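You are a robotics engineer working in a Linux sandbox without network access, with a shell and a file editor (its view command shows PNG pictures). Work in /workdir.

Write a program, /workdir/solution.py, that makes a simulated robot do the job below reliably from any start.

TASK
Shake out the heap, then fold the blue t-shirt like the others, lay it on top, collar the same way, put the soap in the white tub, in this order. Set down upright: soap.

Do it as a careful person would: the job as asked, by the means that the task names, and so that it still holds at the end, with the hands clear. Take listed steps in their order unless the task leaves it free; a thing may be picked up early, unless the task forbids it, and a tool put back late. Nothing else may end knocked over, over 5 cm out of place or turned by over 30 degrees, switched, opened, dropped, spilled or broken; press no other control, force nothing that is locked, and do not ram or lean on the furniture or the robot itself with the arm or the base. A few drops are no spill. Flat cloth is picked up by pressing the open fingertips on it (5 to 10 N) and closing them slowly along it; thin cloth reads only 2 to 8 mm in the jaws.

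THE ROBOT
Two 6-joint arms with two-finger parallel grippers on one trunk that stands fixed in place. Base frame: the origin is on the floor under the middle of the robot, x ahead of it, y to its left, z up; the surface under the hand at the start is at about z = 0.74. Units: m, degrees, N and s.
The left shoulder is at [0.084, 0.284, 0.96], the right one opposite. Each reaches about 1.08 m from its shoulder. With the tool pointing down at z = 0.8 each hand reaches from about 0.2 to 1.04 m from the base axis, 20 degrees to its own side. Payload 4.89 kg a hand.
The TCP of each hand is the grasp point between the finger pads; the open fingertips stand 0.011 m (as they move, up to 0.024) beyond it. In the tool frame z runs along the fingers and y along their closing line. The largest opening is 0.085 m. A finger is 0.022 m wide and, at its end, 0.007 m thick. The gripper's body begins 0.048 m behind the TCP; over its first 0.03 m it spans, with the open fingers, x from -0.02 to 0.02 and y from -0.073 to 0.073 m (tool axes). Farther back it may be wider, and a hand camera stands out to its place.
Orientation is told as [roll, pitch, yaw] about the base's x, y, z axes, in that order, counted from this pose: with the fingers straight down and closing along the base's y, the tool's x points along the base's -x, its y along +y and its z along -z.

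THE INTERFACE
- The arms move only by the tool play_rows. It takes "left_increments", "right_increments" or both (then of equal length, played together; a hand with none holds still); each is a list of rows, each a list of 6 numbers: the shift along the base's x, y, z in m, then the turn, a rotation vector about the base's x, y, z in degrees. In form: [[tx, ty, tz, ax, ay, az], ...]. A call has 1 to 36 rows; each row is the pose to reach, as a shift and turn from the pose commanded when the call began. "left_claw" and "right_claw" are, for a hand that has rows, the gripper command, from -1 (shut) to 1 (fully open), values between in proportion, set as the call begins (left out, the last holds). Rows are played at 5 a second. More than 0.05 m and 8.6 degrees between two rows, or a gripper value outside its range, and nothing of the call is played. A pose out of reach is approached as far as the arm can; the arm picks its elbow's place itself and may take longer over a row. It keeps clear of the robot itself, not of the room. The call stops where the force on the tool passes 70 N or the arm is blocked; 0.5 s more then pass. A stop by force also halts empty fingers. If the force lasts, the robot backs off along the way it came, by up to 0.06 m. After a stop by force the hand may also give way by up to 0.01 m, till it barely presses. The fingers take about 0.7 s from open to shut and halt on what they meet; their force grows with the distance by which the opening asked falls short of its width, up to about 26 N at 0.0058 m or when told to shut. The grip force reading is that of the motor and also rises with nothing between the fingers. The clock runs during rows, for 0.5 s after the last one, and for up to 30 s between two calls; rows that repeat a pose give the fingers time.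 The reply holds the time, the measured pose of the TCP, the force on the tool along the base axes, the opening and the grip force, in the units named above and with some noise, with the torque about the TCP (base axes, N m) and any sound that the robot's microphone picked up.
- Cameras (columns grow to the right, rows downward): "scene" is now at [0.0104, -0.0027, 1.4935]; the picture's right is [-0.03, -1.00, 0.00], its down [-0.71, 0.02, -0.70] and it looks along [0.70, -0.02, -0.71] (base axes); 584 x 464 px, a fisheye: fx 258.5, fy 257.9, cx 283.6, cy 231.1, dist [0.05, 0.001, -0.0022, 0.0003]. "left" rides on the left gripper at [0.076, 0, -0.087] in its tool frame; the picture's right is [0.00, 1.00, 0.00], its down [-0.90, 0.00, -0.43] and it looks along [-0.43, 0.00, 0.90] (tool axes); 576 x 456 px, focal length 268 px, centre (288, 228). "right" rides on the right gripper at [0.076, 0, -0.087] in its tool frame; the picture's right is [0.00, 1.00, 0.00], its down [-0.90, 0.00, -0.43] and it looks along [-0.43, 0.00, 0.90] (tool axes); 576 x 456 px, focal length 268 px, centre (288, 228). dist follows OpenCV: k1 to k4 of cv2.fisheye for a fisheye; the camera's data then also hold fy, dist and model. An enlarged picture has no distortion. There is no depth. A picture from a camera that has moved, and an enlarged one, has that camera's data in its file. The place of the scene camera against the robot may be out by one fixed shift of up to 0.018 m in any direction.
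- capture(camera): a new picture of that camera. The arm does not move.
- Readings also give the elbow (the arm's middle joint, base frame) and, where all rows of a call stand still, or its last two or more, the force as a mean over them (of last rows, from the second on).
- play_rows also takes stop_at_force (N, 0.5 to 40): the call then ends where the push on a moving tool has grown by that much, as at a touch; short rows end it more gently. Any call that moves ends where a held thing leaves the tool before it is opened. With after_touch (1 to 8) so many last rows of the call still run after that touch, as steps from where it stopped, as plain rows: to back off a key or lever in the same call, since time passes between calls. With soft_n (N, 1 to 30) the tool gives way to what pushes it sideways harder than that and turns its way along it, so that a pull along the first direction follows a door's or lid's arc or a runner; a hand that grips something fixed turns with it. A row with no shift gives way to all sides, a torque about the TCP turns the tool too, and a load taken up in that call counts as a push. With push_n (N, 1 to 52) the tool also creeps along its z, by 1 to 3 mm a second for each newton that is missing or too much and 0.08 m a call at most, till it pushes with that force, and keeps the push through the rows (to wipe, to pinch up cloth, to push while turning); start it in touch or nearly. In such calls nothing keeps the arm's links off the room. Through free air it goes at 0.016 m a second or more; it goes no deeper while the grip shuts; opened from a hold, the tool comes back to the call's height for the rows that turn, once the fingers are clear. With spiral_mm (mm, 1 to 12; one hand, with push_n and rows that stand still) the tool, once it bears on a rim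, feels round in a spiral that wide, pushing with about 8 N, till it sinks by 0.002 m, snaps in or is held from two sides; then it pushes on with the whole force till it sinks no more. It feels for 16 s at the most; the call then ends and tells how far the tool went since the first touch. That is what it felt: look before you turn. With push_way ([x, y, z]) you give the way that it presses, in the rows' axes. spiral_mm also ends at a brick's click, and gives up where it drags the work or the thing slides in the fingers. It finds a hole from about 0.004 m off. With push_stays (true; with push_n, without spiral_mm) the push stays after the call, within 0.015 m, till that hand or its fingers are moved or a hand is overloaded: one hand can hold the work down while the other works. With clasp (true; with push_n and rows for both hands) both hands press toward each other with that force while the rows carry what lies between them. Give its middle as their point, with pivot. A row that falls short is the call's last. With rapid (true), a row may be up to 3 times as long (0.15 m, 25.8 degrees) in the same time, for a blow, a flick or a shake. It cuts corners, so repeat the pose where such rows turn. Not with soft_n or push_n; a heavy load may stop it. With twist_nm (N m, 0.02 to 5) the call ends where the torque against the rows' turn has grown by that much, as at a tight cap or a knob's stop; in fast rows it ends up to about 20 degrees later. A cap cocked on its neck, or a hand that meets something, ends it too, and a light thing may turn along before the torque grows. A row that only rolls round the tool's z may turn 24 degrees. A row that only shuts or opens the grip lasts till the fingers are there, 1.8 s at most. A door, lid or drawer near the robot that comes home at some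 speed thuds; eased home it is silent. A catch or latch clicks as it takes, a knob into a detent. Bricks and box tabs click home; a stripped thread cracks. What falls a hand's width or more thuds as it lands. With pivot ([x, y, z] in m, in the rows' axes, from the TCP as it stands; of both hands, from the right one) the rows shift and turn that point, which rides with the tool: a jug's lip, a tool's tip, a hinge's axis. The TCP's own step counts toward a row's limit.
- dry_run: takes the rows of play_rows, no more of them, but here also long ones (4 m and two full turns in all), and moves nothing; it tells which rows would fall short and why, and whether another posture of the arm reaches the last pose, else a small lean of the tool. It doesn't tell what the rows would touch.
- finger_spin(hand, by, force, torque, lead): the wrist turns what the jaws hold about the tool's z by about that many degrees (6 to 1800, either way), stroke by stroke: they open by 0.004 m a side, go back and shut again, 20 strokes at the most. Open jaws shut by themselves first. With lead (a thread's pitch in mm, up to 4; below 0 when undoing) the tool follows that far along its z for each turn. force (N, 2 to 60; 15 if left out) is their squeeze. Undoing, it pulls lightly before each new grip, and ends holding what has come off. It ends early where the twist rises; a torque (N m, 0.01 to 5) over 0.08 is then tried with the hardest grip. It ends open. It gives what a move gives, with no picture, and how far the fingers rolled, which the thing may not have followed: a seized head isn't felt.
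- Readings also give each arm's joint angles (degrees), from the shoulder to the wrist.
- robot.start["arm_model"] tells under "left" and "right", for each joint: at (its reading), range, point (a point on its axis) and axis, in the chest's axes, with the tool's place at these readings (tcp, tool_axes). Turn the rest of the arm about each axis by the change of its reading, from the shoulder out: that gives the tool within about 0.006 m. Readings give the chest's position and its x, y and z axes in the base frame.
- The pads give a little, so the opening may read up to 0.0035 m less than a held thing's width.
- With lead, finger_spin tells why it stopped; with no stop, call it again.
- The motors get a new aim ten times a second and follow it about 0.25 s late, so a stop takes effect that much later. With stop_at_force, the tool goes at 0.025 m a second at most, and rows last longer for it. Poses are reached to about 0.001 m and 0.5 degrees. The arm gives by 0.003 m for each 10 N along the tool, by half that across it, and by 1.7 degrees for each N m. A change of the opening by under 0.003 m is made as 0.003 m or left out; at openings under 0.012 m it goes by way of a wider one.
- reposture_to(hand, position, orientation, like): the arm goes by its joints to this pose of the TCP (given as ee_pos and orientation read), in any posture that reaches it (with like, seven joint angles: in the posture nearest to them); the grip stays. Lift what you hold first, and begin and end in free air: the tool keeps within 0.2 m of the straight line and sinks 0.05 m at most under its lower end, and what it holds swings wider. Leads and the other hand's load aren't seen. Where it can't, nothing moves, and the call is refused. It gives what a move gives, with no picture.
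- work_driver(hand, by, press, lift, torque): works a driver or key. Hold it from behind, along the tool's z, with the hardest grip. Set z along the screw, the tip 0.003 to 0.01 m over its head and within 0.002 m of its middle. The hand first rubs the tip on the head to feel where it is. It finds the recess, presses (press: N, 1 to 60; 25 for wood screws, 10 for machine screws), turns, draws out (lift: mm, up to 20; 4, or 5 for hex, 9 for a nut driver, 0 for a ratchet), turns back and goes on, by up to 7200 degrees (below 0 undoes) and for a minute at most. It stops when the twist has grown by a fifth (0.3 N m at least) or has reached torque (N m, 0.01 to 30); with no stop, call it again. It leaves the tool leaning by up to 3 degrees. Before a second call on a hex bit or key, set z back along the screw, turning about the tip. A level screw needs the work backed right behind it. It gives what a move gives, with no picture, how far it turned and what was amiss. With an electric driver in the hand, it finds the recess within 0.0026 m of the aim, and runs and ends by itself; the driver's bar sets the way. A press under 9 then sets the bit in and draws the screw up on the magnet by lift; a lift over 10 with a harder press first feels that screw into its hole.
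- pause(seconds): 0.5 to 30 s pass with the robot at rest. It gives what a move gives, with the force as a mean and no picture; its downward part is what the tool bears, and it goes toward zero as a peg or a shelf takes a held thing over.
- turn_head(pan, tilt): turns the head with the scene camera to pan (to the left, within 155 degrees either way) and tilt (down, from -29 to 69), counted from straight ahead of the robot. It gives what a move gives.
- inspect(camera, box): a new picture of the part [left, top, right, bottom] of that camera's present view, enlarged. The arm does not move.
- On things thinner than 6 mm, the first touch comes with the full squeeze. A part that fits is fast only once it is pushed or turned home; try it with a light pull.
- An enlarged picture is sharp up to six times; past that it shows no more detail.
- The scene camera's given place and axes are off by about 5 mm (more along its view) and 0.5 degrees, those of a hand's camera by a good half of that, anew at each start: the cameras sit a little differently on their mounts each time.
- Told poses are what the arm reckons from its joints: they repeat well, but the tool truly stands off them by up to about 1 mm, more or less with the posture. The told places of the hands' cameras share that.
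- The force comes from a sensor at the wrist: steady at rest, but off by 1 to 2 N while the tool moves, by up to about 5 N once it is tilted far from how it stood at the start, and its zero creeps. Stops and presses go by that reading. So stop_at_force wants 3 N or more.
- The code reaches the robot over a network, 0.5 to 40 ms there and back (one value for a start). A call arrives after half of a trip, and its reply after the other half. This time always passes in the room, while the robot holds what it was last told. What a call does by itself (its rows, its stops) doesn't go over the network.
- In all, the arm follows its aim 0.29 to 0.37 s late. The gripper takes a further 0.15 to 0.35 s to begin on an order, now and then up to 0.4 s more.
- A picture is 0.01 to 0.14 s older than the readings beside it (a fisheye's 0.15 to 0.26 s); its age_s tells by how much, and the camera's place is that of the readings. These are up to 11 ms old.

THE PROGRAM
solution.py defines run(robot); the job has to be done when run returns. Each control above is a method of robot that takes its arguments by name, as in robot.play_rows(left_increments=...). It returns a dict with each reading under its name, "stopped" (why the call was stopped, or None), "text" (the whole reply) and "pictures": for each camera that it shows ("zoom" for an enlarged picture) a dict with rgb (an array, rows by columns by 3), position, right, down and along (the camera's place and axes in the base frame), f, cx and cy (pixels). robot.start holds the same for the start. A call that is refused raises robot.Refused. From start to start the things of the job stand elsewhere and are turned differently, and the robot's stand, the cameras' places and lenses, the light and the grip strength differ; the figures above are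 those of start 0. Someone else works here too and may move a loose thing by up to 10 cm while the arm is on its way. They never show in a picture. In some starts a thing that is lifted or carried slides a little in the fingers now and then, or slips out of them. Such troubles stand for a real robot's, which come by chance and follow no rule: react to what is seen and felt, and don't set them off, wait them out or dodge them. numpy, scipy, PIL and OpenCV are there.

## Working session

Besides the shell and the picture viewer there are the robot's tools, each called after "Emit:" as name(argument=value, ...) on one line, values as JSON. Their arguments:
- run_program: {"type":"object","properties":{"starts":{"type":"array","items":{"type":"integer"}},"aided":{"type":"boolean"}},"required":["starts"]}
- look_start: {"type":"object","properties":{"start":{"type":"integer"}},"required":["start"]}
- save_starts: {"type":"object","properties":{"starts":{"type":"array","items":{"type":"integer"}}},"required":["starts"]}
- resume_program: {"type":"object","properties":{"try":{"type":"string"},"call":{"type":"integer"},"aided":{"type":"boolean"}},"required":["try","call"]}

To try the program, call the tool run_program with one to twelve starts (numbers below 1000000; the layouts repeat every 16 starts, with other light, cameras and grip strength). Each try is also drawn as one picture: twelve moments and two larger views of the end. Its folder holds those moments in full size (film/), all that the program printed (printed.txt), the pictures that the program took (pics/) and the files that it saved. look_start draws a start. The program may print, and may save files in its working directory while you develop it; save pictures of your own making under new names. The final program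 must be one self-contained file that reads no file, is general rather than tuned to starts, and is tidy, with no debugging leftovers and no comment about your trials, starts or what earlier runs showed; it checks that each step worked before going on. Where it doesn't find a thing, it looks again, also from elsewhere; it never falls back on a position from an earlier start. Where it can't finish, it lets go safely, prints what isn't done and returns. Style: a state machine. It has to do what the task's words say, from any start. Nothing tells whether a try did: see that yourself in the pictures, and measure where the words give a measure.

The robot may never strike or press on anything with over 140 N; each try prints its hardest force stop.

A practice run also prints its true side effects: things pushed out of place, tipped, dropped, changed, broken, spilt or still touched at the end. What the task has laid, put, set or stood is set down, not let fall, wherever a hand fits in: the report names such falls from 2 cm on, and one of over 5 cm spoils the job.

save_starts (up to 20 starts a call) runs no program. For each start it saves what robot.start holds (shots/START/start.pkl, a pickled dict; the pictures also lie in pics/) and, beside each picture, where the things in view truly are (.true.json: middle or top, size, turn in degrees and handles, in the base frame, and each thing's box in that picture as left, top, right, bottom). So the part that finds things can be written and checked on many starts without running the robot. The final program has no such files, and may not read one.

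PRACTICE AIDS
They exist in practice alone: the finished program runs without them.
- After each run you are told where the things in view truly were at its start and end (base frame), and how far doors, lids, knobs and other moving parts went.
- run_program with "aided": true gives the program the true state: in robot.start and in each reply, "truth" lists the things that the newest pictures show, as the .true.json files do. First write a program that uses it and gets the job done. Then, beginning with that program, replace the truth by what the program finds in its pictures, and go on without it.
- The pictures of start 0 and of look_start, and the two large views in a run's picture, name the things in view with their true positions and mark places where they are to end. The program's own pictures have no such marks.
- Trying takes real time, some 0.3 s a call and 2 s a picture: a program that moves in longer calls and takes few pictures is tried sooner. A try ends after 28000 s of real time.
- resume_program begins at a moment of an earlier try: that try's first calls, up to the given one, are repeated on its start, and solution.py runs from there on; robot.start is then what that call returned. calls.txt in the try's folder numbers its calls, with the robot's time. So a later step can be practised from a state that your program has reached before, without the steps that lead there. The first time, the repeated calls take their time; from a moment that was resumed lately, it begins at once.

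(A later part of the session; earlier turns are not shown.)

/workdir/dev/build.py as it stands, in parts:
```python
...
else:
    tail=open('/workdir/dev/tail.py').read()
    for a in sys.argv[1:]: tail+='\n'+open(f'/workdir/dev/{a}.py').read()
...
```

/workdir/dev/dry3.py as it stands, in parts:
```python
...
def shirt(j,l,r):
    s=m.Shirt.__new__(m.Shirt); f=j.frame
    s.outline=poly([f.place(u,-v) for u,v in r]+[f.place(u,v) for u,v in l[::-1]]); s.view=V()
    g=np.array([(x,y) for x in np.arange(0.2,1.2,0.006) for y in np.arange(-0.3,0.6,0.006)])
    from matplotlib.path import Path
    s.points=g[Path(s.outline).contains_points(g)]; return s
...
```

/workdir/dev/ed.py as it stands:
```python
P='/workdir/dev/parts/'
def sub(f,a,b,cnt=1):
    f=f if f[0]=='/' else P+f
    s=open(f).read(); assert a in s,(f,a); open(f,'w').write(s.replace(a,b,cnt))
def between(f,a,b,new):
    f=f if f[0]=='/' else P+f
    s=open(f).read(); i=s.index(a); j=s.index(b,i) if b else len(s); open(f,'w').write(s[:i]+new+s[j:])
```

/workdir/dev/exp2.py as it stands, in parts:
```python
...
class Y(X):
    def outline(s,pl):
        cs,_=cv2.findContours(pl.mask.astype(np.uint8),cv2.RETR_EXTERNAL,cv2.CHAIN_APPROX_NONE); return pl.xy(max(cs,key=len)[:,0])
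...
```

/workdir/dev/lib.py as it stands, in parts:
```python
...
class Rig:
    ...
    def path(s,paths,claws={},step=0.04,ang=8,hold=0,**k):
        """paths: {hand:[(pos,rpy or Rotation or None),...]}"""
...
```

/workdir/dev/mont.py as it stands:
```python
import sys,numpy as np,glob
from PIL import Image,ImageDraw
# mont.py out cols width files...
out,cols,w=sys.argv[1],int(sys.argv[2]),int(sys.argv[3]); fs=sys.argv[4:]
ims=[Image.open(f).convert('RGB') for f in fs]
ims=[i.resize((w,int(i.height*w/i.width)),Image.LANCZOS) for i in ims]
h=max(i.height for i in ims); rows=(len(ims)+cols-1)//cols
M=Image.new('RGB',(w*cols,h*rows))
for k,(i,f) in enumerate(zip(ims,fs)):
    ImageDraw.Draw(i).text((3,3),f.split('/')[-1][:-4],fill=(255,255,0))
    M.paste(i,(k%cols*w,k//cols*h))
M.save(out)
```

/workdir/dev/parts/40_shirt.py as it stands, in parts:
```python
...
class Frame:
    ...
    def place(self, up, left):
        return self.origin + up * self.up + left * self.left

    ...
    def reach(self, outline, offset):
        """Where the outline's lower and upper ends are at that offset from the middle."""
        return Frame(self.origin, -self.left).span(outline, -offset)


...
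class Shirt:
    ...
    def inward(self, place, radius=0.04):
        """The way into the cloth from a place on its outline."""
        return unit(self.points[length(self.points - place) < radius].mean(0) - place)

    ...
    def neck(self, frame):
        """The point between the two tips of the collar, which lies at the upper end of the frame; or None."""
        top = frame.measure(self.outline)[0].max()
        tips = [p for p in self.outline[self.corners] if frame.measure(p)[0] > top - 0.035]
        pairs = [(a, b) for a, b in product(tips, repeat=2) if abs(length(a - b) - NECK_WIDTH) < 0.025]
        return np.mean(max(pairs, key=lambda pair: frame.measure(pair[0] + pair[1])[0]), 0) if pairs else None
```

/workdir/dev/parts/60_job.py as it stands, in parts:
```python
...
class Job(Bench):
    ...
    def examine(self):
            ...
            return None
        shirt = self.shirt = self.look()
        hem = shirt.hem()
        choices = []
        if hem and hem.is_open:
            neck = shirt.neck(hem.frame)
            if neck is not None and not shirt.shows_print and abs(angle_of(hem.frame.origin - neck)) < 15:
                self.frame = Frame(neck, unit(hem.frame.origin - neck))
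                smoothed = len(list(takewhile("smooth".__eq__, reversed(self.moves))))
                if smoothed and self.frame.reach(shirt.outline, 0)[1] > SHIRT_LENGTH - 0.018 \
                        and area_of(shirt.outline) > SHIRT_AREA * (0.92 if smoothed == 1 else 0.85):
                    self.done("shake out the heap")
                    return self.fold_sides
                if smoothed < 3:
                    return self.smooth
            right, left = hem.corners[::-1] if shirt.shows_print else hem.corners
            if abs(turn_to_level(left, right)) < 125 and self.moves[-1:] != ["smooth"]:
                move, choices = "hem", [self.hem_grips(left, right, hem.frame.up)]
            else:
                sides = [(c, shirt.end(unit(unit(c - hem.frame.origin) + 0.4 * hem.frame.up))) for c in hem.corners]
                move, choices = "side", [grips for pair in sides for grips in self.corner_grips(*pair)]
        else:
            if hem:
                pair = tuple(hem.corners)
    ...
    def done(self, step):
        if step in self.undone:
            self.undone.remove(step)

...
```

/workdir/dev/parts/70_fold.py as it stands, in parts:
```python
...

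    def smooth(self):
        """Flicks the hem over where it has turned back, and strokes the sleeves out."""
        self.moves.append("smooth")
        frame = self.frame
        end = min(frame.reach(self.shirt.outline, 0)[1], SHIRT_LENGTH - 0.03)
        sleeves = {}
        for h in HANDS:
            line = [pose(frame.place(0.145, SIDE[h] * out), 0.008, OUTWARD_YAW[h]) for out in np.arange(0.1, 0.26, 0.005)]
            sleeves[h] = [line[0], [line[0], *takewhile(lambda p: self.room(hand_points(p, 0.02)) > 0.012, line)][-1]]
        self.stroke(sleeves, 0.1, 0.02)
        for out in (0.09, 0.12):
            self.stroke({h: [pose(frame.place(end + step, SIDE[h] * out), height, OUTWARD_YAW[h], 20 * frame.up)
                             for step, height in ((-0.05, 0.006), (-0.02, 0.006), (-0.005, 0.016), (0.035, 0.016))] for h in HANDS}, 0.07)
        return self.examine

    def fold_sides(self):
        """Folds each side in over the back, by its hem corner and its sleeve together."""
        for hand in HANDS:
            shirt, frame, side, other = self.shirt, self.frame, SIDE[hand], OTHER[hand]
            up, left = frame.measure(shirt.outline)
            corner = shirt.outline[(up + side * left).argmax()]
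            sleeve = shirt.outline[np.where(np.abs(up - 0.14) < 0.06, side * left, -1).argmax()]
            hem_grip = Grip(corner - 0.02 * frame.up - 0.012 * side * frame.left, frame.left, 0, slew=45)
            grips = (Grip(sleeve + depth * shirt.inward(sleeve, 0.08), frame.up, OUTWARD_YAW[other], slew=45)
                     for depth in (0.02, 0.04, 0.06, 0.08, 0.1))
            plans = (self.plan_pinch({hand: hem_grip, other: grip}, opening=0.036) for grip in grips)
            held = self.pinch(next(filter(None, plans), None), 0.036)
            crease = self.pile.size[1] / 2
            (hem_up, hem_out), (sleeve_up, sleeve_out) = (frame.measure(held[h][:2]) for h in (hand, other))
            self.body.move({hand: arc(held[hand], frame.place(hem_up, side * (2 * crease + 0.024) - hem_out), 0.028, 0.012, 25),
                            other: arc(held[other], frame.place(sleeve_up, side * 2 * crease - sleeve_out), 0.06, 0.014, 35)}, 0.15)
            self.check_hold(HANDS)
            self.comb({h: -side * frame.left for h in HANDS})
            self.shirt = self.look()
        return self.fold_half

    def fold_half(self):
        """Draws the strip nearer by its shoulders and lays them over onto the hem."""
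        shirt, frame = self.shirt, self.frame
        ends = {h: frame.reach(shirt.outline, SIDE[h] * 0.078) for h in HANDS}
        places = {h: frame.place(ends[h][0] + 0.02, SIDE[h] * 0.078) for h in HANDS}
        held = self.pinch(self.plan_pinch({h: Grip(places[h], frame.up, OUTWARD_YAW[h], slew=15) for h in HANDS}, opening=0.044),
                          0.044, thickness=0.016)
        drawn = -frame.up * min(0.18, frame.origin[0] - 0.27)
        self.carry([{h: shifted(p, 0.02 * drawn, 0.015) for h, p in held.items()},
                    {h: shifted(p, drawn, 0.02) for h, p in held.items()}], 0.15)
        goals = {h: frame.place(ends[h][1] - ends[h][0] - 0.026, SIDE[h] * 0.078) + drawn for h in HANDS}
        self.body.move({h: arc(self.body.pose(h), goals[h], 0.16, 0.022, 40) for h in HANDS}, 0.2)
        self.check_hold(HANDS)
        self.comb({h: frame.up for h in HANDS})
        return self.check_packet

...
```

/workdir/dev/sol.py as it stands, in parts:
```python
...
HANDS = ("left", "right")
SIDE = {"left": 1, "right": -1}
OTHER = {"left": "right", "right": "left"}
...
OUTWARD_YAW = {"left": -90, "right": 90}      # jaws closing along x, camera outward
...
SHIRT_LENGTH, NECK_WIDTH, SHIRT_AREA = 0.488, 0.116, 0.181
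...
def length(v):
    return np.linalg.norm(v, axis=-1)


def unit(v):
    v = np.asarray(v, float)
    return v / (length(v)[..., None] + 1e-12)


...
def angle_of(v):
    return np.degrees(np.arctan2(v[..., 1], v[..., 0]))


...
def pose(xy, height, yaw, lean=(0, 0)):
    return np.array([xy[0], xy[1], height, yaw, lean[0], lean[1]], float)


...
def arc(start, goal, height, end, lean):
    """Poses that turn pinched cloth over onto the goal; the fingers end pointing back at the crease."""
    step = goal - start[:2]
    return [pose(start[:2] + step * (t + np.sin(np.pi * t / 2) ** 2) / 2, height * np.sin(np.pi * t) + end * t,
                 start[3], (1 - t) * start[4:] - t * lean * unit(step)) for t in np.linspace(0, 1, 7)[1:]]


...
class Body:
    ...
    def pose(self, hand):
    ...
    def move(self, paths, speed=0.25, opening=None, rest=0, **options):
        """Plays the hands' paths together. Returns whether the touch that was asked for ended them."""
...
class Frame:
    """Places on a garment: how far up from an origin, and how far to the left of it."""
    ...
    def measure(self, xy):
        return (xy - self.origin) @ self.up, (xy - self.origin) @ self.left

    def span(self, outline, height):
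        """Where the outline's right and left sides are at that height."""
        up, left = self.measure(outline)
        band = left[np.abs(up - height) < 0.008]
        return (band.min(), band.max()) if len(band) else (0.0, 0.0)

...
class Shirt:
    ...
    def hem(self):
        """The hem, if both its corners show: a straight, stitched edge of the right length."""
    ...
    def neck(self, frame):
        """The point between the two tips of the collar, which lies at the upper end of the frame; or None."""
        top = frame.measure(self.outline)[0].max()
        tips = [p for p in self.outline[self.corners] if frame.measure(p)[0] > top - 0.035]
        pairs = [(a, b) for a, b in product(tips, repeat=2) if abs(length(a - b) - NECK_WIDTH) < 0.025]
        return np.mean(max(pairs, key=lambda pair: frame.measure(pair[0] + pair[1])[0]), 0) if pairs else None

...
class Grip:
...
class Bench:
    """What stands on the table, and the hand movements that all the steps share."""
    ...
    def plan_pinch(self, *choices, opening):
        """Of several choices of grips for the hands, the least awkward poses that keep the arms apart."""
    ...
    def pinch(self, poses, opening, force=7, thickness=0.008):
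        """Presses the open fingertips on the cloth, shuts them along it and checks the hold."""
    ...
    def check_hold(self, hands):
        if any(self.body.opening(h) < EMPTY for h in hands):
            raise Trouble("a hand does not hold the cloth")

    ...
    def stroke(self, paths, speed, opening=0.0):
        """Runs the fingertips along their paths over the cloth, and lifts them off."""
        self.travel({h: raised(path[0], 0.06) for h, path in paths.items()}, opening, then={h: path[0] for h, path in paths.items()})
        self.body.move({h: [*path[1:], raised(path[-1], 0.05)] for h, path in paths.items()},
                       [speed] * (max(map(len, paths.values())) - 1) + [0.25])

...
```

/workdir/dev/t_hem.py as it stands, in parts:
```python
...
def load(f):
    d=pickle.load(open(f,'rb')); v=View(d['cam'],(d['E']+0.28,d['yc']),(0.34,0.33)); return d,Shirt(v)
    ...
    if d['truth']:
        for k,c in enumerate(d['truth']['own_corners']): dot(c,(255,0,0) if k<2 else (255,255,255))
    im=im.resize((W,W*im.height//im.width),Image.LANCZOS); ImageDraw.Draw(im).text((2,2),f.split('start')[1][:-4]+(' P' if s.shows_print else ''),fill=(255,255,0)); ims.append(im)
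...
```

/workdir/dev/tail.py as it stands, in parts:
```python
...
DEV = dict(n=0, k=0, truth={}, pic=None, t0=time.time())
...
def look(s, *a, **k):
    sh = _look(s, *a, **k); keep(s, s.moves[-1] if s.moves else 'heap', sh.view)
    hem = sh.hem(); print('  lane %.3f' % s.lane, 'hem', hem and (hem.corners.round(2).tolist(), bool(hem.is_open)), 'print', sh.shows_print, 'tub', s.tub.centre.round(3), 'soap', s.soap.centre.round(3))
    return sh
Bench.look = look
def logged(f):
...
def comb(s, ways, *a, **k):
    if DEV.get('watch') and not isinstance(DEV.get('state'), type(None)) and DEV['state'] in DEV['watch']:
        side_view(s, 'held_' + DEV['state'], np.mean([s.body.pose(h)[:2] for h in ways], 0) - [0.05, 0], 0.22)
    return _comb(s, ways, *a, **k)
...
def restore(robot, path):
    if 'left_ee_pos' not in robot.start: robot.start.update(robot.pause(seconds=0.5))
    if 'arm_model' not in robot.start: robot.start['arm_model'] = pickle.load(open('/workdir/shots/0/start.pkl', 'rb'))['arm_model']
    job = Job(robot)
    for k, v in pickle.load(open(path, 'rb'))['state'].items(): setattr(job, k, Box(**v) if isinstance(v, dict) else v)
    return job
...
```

View /workdir/dev/v/m.png

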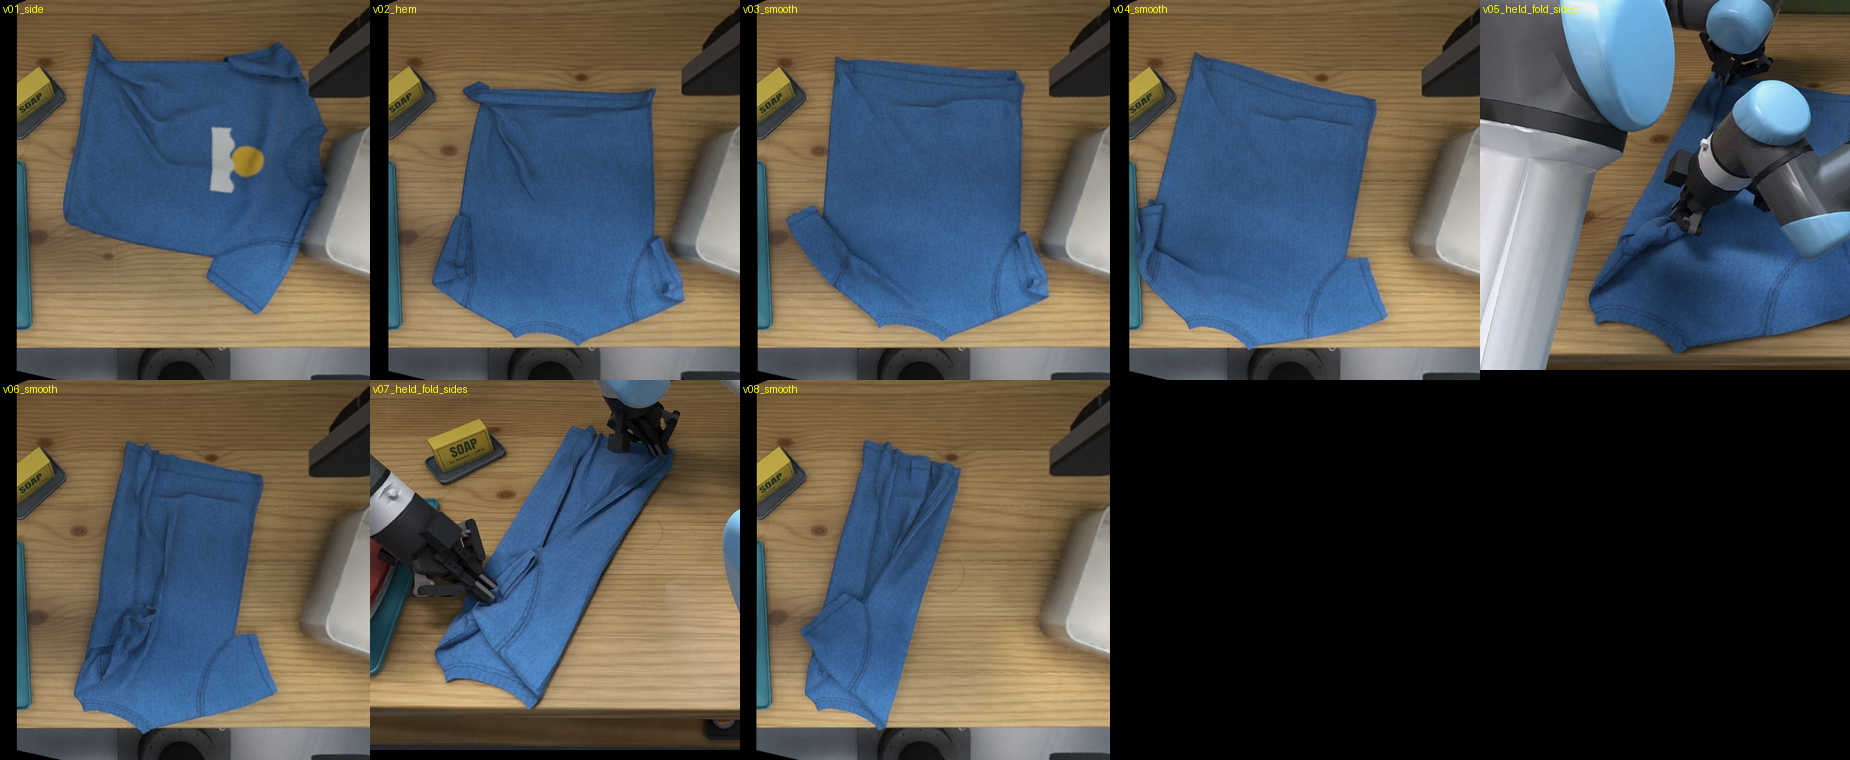

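```bash
cd /workdir && cat > dev/t_span.py <<'EOF'
from t_hem import *
ref=None
for f in sys.argv[1:]:
    d,s=load(f); t=d['truth']; n=np.array(t['neck'][:2]); c=np.array(t['own_corners'])[:,:2]
    if ref is None: ref=Frame(n,unit(c[:2].mean(0)-n)); h=s.hem(); print('found neck',h and np.round(ref.measure(s.neck(h.frame)),3),'dir',angle_of(ref.up))
    print(f[-20:-4],' '.join('%.2f:(%.3f %.3f)'%(u,*ref.span(s.outline,u)) for u in (0.04,0.08,0.14,0.2,0.3,0.4,0.46)),'neck',np.round(ref.measure(n),3),'corners',np.round(ref.measure(c),3).T.tolist())
EOF
cd dev; python3 t_span.py ../runs/025_start7/v0[468]*.pkl; sed -n '/STATE fold_sides/,$p' ../runs/025_start7/log.txt | grep '^  #' | cut -c1-140
```

```text
found neck [-0.015  0.005] dir -13.349741844434785
tart7/v04_smooth 0.04:(-0.207 0.148) 0.08:(-0.271 0.183) 0.14:(-0.250 0.197) 0.20:(-0.180 0.183) 0.30:(-0.175 0.168) 0.40:(-0.171 0.166) 0.46:(-0.170 0.165) neck [0. 0.] corners [[0.474, 0.16], [0.457, -0.16], [0.087, -0.273], [0.166, 0.192]]
tart7/v06_smooth 0.04:(-0.198 0.076) 0.08:(-0.259 0.071) 0.14:(-0.252 0.072) 0.20:(-0.176 0.074) 0.30:(-0.169 0.084) 0.40:(-0.163 0.085) 0.46:(-0.164 0.087) neck [-0.007 -0.011] corners [[0.47, 0.05], [0.463, -0.152], [0.095, -0.272], [0.166, 0.018]]
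tart7/v08_smooth 0.04:(-0.065 0.096) 0.08:(-0.066 0.096) 0.14:(-0.068 0.113) 0.20:(-0.070 0.094) 0.30:(-0.078 0.093) 0.40:(-0.085 0.087) 0.46:(-0.085 0.091) neck [-0.004  0.   ] corners [[0.472, 0.047], [0.459, -0.074], [0.113, 0.115], [0.179, 0.058]]
  #38 t201 l(0.849 0.314 0.006|-14 -0 -0) F0,-0,0 o36.5 r(0.583 0.407 0.013|91 -1 36) F-1,1,-1 o36.1
  #39 t202 l(0.849 0.314 0.001|-14 -0 -0) F-1,0,7 o36.9 r(0.583 0.412 0.008|91 -1 36) F-0,-2,6 o36.5
  #40 t205 l(0.850 0.313 0.003|-14 0 -0) F1,-1,7 o3.0 r(0.582 0.414 0.010|91 -1 36) F-4,-0,9 o5.3
  #41 t208 l(0.833 0.247 0.009|-14 6 25) F0,2,3 o3.0 r(0.545 0.261 0.012|91 9 34) F-1,2,4 o4.9
  #44 t210 l(0.833 0.246 0.009|-14 6 25) F-0,0,5 o25.5 r(0.545 0.261 0.014|90 9 34) F1,1,1 o24.7
  #45 t212 l(0.820 0.199 0.068|-14 6 25) F-1,1,1 o25.1 r(0.532 0.212 0.069|91 9 33) F-2,0,-2 o24.7
  #46 t214 l(0.550 0.212 0.461|-90 -0 0) F-0,0,0 o85.1 r(0.572 -0.216 0.420|90 -0 -0) F0,0,0 o84.7
  #50 t218 l(0.422 -0.000 0.006|-104 0 -0) F-0,-0,0 o36.1 r(0.779 0.023 0.006|-14 -0 0) F-1,-0,-0 o36.5
  #51 t219 l(0.423 -0.000 0.002|-104 0 -0) F-1,1,8 o36.5 r(0.779 0.023 0.001|-14 0 0) F-2,-1,6 o36.5
  #52 t225 l(0.423 -0.001 0.003|-104 0 -0) F1,1,7 o4.2 r(0.780 0.024 0.002|-14 0 0) F-3,1,8 o4.2
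  #53 t229 l(0.497 0.293 0.015|-104 -9 -34) F-0,-7,14 o4.2 r(0.793 0.078 0.008|-14 5 -17) F-2,0,2 o4.2
  #56 t232 l(0.498 0.293 0.017|-104 -9 -35) F1,-2,1 o24.7 r(0.793 0.078 0.008|-14 5 -17) F-0,-1,1 o24.7
  #57 t233 l(0.508 0.341 0.071|-104 -9 -34) F0,-2,-2 o25.1 r(0.805 0.127 0.067|-14 13 -11) F-0,-1,-1 o25.1
  #58 t236 l(0.550 0.213 0.460|-90 0 0) F0,0,-0 o85.1 r(0.572 -0.217 0.420|90 -0 -0) F-0,1,-0 o85.1
  #62 t239 l(0.418 0.346 0.014|-104 -0 0) F0,0,0 o44.1 r(0.468 0.172 0.013|76 -0 -0) F-0,-0,0 o44.5
  #63 t240 l(0.418 0.346 0.008|-104 -0 0) F-0,0,1 o44.5 r(0.468 0.172 0.005|76 0 -0) F-0,0,1 o44.5
  #64 t244 l(0.418 0.346 0.004|-104 0 0) F-1,0,7 o0.0 r(0.469 0.173 0.003|76 0 0) F0,-2,8 o3.4
```

```bash
cd /workdir && tail -9 runs/024_start7/calls.txt | cut -c1-100; python3 - <<'EOF'
import sys; sys.path.insert(0,'dev')
from ed import *
between('70_fold.py','''    def smooth(''','''    def fold_half(''','''    def smooth(self):
        """Flicks the hem over where it has turned back."""
        self.moves.append("smooth")
        frame = self.frame
        ends = {h: min(frame.reach(self.shirt.outline, SIDE[h] * 0.1)[1], SHIRT_LENGTH - 0.025) for h in HANDS}
        self.stroke({h: [pose(frame.place(end + step, SIDE[h] * 0.1), height, OUTWARD_YAW[h], 20 * frame.up)
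                         for step, height in ((-0.055, 0.006), (-0.02, 0.006), (-0.005, 0.016), (0.03, 0.016))]
                     for h, end in ends.items()}, 0.06)
        return self.examine

    def fold_sides(self):
        """Folds each side in over the back, by its hem corner and its sleeve together."""
        for hand in HANDS:
            shirt, frame, side, other = self.shirt, self.frame, SIDE[hand], OTHER[hand]
            up, left = frame.measure(shirt.outline)
            corner = shirt.outline[(up + side * left).argmax()]
            sleeve = shirt.outline[np.where(np.abs(up - 0.13) < 0.05, side * left, -1).argmax()]
            hem_grip = Grip(corner - 0.02 * frame.up - 0.008 * side * frame.left, frame.left, 0, slew=45)
            grips = (Grip(sleeve + depth * shirt.inward(sleeve, 0.08), frame.up, OUTWARD_YAW[other], slew=45)
                     for depth in (0.016, 0.035, 0.055, 0.075, 0.095))
            plans = (self.plan_pinch({hand: hem_grip, other: grip}, opening=0.032) for grip in grips)
            held = self.pinch(next(filter(None, plans), None), 0.032)
            crease = self.pile.size[1] / 2
            (hem_up, hem_out), (sleeve_up, sleeve_out) = (frame.measure(held[h][:2]) for h in (hand, other))
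            self.body.move({hand: arc(held[hand], frame.place(hem_up, side * (2 * crease + self.K[0]) - hem_out), 0.03, 0.018, 35),
                            other: arc(held[other], frame.place(sleeve_up, side * (2 * crease + self.K[1]) - sleeve_out), 0.07, 0.024, 40)}, 0.15)
            self.check_hold(HANDS)
            self.comb({hand: -side * frame.left, other: -0.4 * side * frame.left})
            self.shirt = self.look()
            self.frame = self.follow_neck()
        return self.fold_half

    K = (0.05, 0.04)

    def follow_neck(self):
        """The shirt's frame, moved along with its neck."""
        neck = self.shirt.neck(Frame(self.frame.origin, -self.frame.up))
        if neck is None or length(neck - self.frame.origin) > 0.04:
            return self.frame
        return Frame(neck, unit(self.frame.place(SHIRT_LENGTH, 0) - neck))

''')
between('60_job.py','''                smoothed = len(''','''            right, left = hem.corners''','''                if min(self.frame.reach(shirt.outline, out)[1] for out in (-0.1, 0.1)) > SHIRT_LENGTH - 0.018:
                    self.done("shake out the heap")
                    return self.fold_sides
                if self.moves[-3:] != ["smooth"] * 3:
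                    return self.smooth
''')
sub('40_shirt.py','''        pairs = [(a, b) for a, b in product(tips, repeat=2) if abs(length(a - b) - NECK_WIDTH) < 0.025]
''','''        pairs = [(a, b) for a, b in product(tips, repeat=2) if abs(length(a - b) - NECK_WIDTH) < 0.02]
''')
sub('/workdir/dev/tail.py',"""    return sh
Bench.look""","""    if s.frame is not None and DEV.get('state') in ('fold_sides', 'check_packet'): print('  SPAN', ' '.join('%.2f:(%.3f %.3f)' % (u, *s.frame.span(sh.outline, u)) for u in (0.04, 0.1, 0.2, 0.3, 0.4, 0.46)))
    return sh
Bench.look""")
EOF
cat > dev/x4.py <<'EOF'
def go(s, state):
    while state: state = state()
def main(robot):
    s = restore(robot, '/workdir/runs/020_start7/v06_spread.pkl'); s.moves = ['smooth']; DEV['watch'] = ('fold_sides', 'fold_half', 'stack')
    go(s, s.examine)
EOF
python3 dev/build.py x4; cd dev;  python3 dry3.py 7
```

```text
88 173.0 s play_rows
89 175.3 s play_rows
90 175.3 s capture
91 175.4 s capture
92 175.4 s inspect
93 177.1 s play_rows
94 177.1 s capture
95 177.2 s capture
96 177.2 s inspectTraceback (most recent call last):
  File "/workdir/dev/dry3.py", line 34, in <module>
    j.smooth(); j.fold_sides(); j.fold_half()
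                ~~~~~~~~~~~~^^
  File "/workdir/solution.py", line 1099, in g
    def g(s): DEV['state'] = f.__name__; print('STATE', f.__name__, 't%.0f real %.0f call %d' % (s.body.now['time_s'], time.time() - DEV['t0'], DEV['n'])); return f(s)
                                                                                                                                                                   ~^^^
  File "/workdir/solution.py", line 985, in fold_sides
    self.frame = self.follow_neck()
                 ~~~~~~~~~~~~~~~~^^
  File "/workdir/solution.py", line 992, in follow_neck
    neck = self.shirt.neck(Frame(self.frame.origin, -self.frame.up))
  File "/workdir/solution.py", line 603, in neck
    tips = [p for p in self.outline[self.corners] if frame.measure(p)[0] > top - 0.035]
                                    ^^^^^^^^^^^^
AttributeError: 'Shirt' object has no attribute 'corners'
```

```bash
cd /workdir && sed -i 's/s.view=V()/s.view=V(); s.corners=np.array([],int)/' dev/dry3.py && cd dev && python3 dry3.py 7
```

```text
== 7 E0.35 lane 0.17 pile [0.54 0.57] cpu 1.1
STATE smooth t0 0 call 0|fold_sides t5 0 call 2|fold_half t28 1 call 16|stack t39 1 call 23
```

Emit:
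resume_program(try="024_start7", call=92, aided=true)

```text
start 7: the program ran to its end; ended at 253 s after 55 calls; force stops 0; side effects: none; picture: runs/026_start7/film.png
truly, at the start (base frame, m): blue t-shirt middle [0.615, 0.18, 0.775], its own corners (two of the hem, then the upper outer ends) [[0.534, 0.185, 0.742], [0.61, 0.203, 0.741], [0.632, 0.082, 0.741], [0.554, 0.253, 0.743]], the middle of its top edge [0.706, 0.127, 0.741], 17% lying open; soap middle [0.783, 0.413, 0.772], turned 127.0 degrees; wash tub top [0.576, -0.235, 0.744], turned -109.0 degrees; white tub middle [0.576, -0.235, 0.777], turned -109.0 degrees; folded red t-shirt middle [0.523, 0.544, 0.775], turned -87.0 degrees; folded white t-shirt middle [0.532, 0.549, 0.754], turned -88.0 degrees; t-shirt tray middle [0.527, 0.545, 0.746], turned -88.0 degrees; green shorts middle [0.527, 1.017, 0.777], its own corners (two of the hem, then the upper outer ends) [[0.475, 1.026, 0.745], [0.48, 0.909, 0.745], [0.588, 0.894, 0.747], [0.615, 1.044, 0.747]], the middle of its top edge [0.543, 0.939, 0.745], 18% lying open; red tub middle [0.526, 1.008, 0.777], turned -90.0 degrees
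truly, at the end (base frame, m): blue t-shirt middle [0.508, 0.566, 0.796], its own corners (two of the hem, then the upper outer ends) [[0.637, 0.66, 0.791], [0.607, 0.418, 0.767], [0.51, 0.499, 0.79], [0.469, 0.633, 0.804]], the middle of its top edge [0.626, 0.591, 0.793], 32% lying open; soap middle [0.783, 0.413, 0.772], turned 127.0 degrees; wash tub top [0.578, -0.241, 0.744], turned -109.0 degrees; white tub middle [0.578, -0.241, 0.777], turned -109.0 degrees; folded red t-shirt middle [0.523, 0.544, 0.775], turned -87.0 degrees
```

```bash
cd /workdir && grep -v '^  #\|^  lane' runs/026_start7/log.txt | cut -c1-190; python3 dev/mont.py dev/v/m.png 5 370 runs/026_start7/v*.png
```

```text
PIC v01_smooth call 4 ([[0.916, 0.285, 0.75], [0.865, -0.011, 0.752], [0.485, -0.023, 0.753], [0.539, 0.312, 0.756]], [0.427, 0.149, 0.742], 0.9, 0.766)
STATE fold_sides t177 real 122 call 4
PIC v02_held_fold_sides call 10 ([[0.914, 0.25, 0.756], [0.878, -0.01, 0.752], [0.486, -0.022, 0.754], [0.529, 0.18, 0.749]], [0.427, 0.15, 0.742], 0.76, 0.774)
PIC v03_smooth call 16 ([[0.915, 0.227, 0.761], [0.878, -0.01, 0.752], [0.486, -0.022, 0.754], [0.532, 0.172, 0.75]], [0.427, 0.15, 0.742], 0.76, 0.772)
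  SPAN 0.04:(-0.161 0.098) 0.10:(-0.218 0.101) 0.20:(-0.186 0.108) 0.30:(-0.173 0.116) 0.40:(-0.166 0.121) 0.46:(-0.170 0.122)
PIC v04_held_fold_sides call 22 ([[0.916, 0.219, 0.764], [0.878, 0.029, 0.763], [0.499, 0.135, 0.761], [0.532, 0.171, 0.75]], [0.429, 0.149, 0.742], 0.56, 0.773)
PIC v05_smooth call 28 ([[0.916, 0.219, 0.764], [0.876, 0.026, 0.756], [0.501, 0.141, 0.757], [0.533, 0.171, 0.749]], [0.43, 0.148, 0.742], 0.56, 0.777)
  SPAN 0.04:(-0.094 0.098) 0.10:(-0.098 0.102) 0.20:(-0.105 0.106) 0.30:(-0.108 0.110) 0.40:(-0.110 0.112) 0.46:(-0.115 0.117)
STATE fold_half t210 real 245 call 28
PIC v06_held_fold_half call 35 ([[0.764, 0.215, 0.76], [0.705, 0.003, 0.759], [0.626, 0.084, 0.745], [0.591, 0.204, 0.752]], [0.715, 0.138, 0.787], 0.3, 0.804)
STATE check_packet t226 real 316 call 37
PIC v07_smooth call 41 ([[0.768, 0.215, 0.752], [0.704, 0.002, 0.758], [0.626, 0.084, 0.745], [0.59, 0.204, 0.752]], [0.747, 0.135, 0.746], 0.3, 0.78)
  SPAN 0.04:(0.000 0.000) 0.10:(-0.107 0.047) 0.20:(-0.120 0.111) 0.30:(-0.145 0.110) 0.40:(0.000 0.000) 0.46:(0.000 0.000)
STATE stack t228 real 320 call 41
PIC v08_held_stack call 48 ([[0.636, 0.665, 0.795], [0.603, 0.432, 0.806], [0.51, 0.499, 0.79], [0.471, 0.632, 0.804]], [0.627, 0.591, 0.792], 0.31, 0.827)
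STATE check_stack t249 real 453 call 50
PIC v09_stack call 53 ([[0.637, 0.66, 0.791], [0.607, 0.418, 0.767], [0.51, 0.499, 0.79], [0.469, 0.633, 0.804]], [0.626, 0.591, 0.793], 0.32, 0.824)
PIC v10_end call 55 ([[0.637, 0.66, 0.791], [0.607, 0.418, 0.767], [0.51, 0.499, 0.79], [0.469, 0.633, 0.804]], [0.626, 0.591, 0.793], 0.32, 0.824)
END real 464
```

View /workdir/dev/v/m.png

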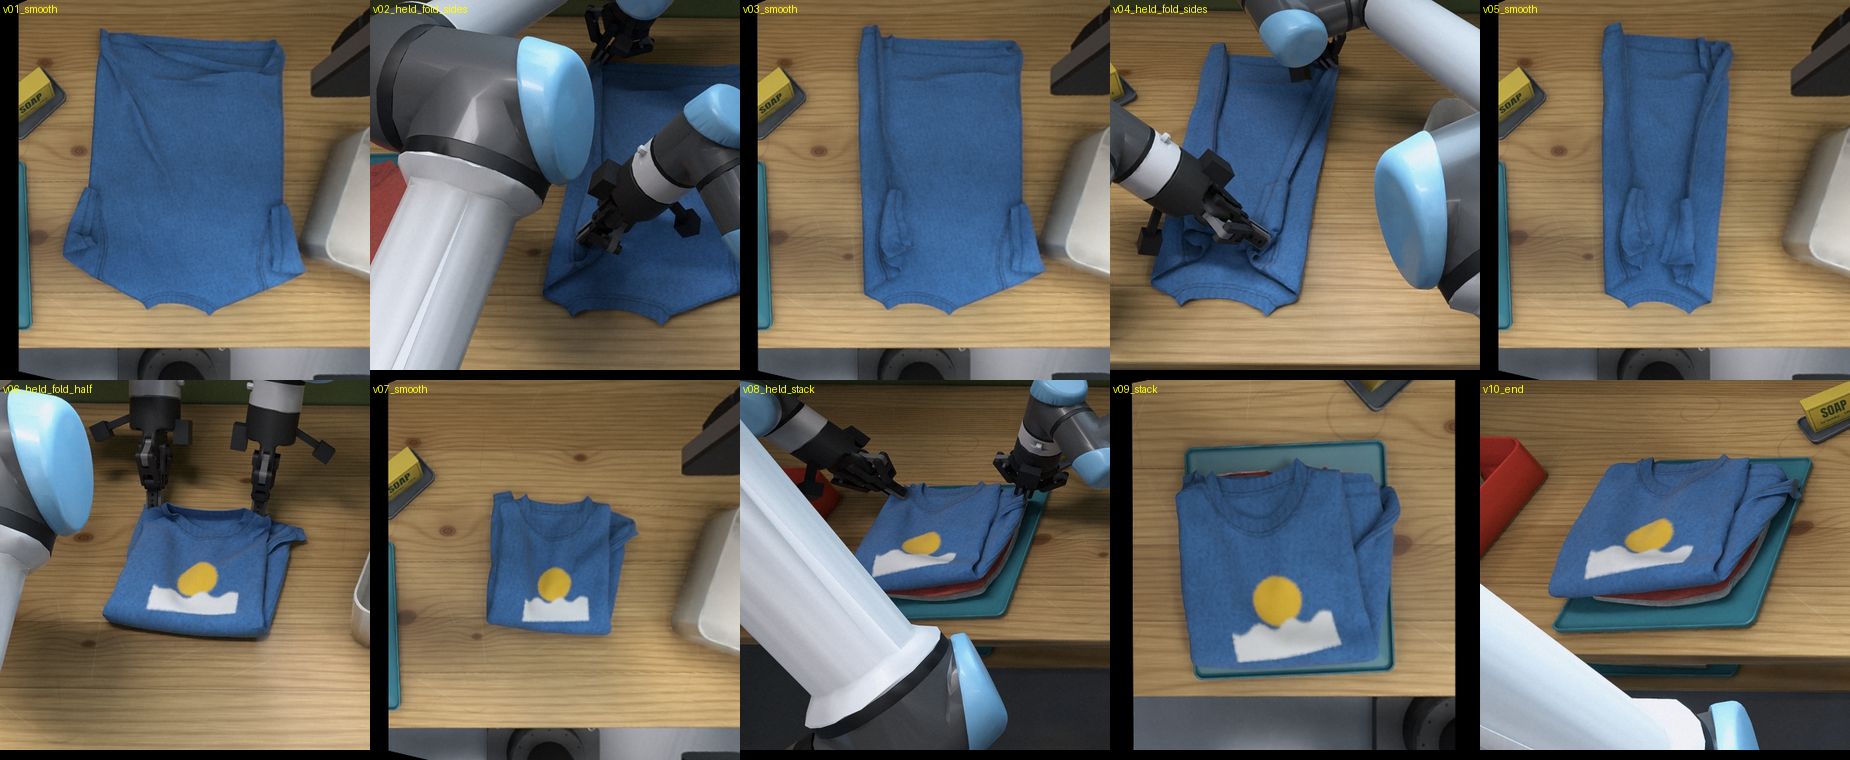

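```bash
cd /workdir && grep '^  #\|^  lane\|STATE' runs/026_start7/log.txt | sed 's/hem.*print//' | cut -c1-140; python3 dev/mont.py dev/v/m.png 3 600 runs/026_start7/v0[579]*.png
```

```text
  #1 t177 l(0.550 0.212 0.460|-90 -0 -0) F-0,-0,0 o85.1 r(0.571 -0.217 0.420|90 0 -0) F0,0,-0 o85.1
  lane 0.143  False tub [ 0.572 -0.237] soap [0.784 0.417]
STATE fold_sides t177 real 122 call 4
  #5 t181 l(0.895 0.285 0.009|-2 9 -0) F-1,0,0 o31.5 r(0.524 0.345 0.008|88 -0 9) F0,0,-0 o31.9
  #6 t182 l(0.896 0.285 0.004|-2 9 -0) F-2,0,6 o31.5 r(0.524 0.346 0.004|88 0 9) F0,-1,7 o32.3
  #7 t185 l(0.896 0.284 0.004|-2 9 -0) F-2,0,8 o3.0 r(0.525 0.346 0.005|88 1 10) F1,0,6 o4.6
  #8 t188 l(0.895 0.252 0.014|-2 1 35) F-0,1,2 o3.0 r(0.519 0.206 0.019|88 1 40) F0,2,-1 o4.2
  #11 t190 l(0.894 0.252 0.015|-2 1 35) F-0,1,4 o24.7 r(0.519 0.205 0.019|88 1 39) F-0,1,-2 o25.1
  #12 t191 l(0.893 0.202 0.074|-2 1 35) F-0,1,2 o25.1 r(0.518 0.186 0.078|88 1 39) F-1,1,-2 o25.1
  #13 t194 l(0.550 0.212 0.460|-90 -0 -0) F0,-0,0 o85.1 r(0.572 -0.216 0.421|90 0 0) F0,0,-0 o85.1
  lane 0.143  False tub [ 0.572 -0.237] soap [0.784 0.417]
  #17 t198 l(0.496 -0.054 0.010|-62 8 -16) F0,-1,-0 o31.9 r(0.870 -0.011 0.006|-2 -0 0) F-1,0,-0 o31.5
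  #18 t199 l(0.497 -0.055 0.006|-62 9 -16) F-1,2,8 o31.9 r(0.870 -0.012 0.001|-2 0 0) F-1,-1,6 o31.5
  #19 t202 l(0.498 -0.055 0.007|-62 9 -16) F1,1,7 o4.2 r(0.871 -0.011 0.002|-2 0 0) F-2,0,7 o4.2
  #20 t205 l(0.503 0.106 0.020|-62 -1 -40) F1,-2,-2 o4.2 r(0.871 0.026 0.015|-2 20 -23) F-1,-1,1 o3.4
  #23 t206 l(0.503 0.106 0.020|-62 -1 -40) F0,-2,-2 o24.7 r(0.871 0.025 0.015|-2 19 -23) F0,-1,1 o24.7
  #24 t208 l(0.503 0.126 0.080|-62 -1 -40) F0,-2,-3 o24.7 r(0.873 0.076 0.073|-2 26 -19) F0,-2,-1 o24.7
  #25 t210 l(0.549 0.213 0.460|-90 -0 -0) F-0,-0,-0 o85.1 r(0.571 -0.217 0.421|90 0 -0) F-1,0,0 o85.1
  lane 0.140  False tub [ 0.574 -0.243] soap [0.784 0.417]
STATE fold_half t210 real 245 call 28
  #29 t213 l(0.457 0.230 0.014|-92 0 0) F0,0,1 o44.1 r(0.444 0.075 0.013|88 -0 0) F-0,0,0 o44.5
  #30 t215 l(0.457 0.230 0.007|-92 0 0) F0,-0,0 o44.1 r(0.444 0.075 0.005|88 0 0) F0,0,0 o44.5
  #31 t217 l(0.458 0.230 0.006|-92 0 0) F0,0,7 o1.9 r(0.445 0.075 0.004|88 0 0) F2,1,7 o2.3
  #32 t219 l(0.310 0.236 0.025|-92 0 0) F0,-0,0 o1.9 r(0.297 0.080 0.021|88 -0 0) F-1,-0,-0 o2.3
  #33 t223 l(0.731 0.221 0.022|-92 -40 1) F0,-2,0 o1.9 r(0.713 0.065 0.022|88 -29 10) F-2,2,-0 o2.3
  #36 t225 l(0.731 0.221 0.022|-92 -40 1) F0,-1,1 o24.7 r(0.713 0.065 0.022|88 -29 10) F-2,1,0 o25.1
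  #37 t226 l(0.781 0.219 0.082|-92 -32 -1) F0,-1,0 o24.7 r(0.763 0.063 0.082|88 -21 15) F-1,2,-1 o25.1
STATE check_packet t226 real 316 call 37
  #38 t228 l(0.550 0.210 0.460|-90 0 -0) F-0,-0,0 o84.7 r(0.574 -0.223 0.421|90 0 0) F-2,0,-0 o85.1
  lane 0.140  True tub [ 0.574 -0.243] soap [0.784 0.417]
STATE stack t228 real 320 call 41
  #42 t232 l(0.731 0.235 0.023|-7 -1 -10) F0,-1,-0 o54.7 r(0.706 0.017 0.023|174 1 10) F0,0,-1 o55.1
  #43 t233 l(0.731 0.233 0.012|-7 -1 -10) F-0,-0,-0 o54.7 r(0.706 0.019 0.011|174 1 10) F0,1,-1 o55.1
  #44 t237 l(0.731 0.231 0.008|-7 -1 -10) F0,-0,9 o4.9 r(0.707 0.022 0.002|174 2 10) F-1,-0,8 o6.1
  #45 t240 l(0.592 0.253 0.275|-7 -3 -25) F-0,-1,-2 o4.9 r(0.567 0.028 0.275|174 3 25) F-1,0,-1 o5.7
  #46 t246 l(0.597 0.662 0.061|2 1 -25) F-1,-1,-1 o4.9 r(0.605 0.437 0.061|183 2 30) F-1,1,-1 o5.7
  #49 t248 l(0.597 0.662 0.061|2 1 -25) F-0,-1,-2 o35.0 r(0.606 0.437 0.061|183 2 30) F-1,0,-1 o35.0
  #50 t249 l(0.594 0.713 0.120|2 1 -25) F0,-1,-2 o35.0 r(0.608 0.388 0.120|183 2 30) F-1,2,-2 o35.0
STATE check_stack t249 real 453 call 50
  #51 t253 l(0.552 0.528 0.460|-90 0 0) F-0,0,-0 o84.7 r(0.574 -0.222 0.420|90 0 -0) F-0,0,-0 o85.1
```

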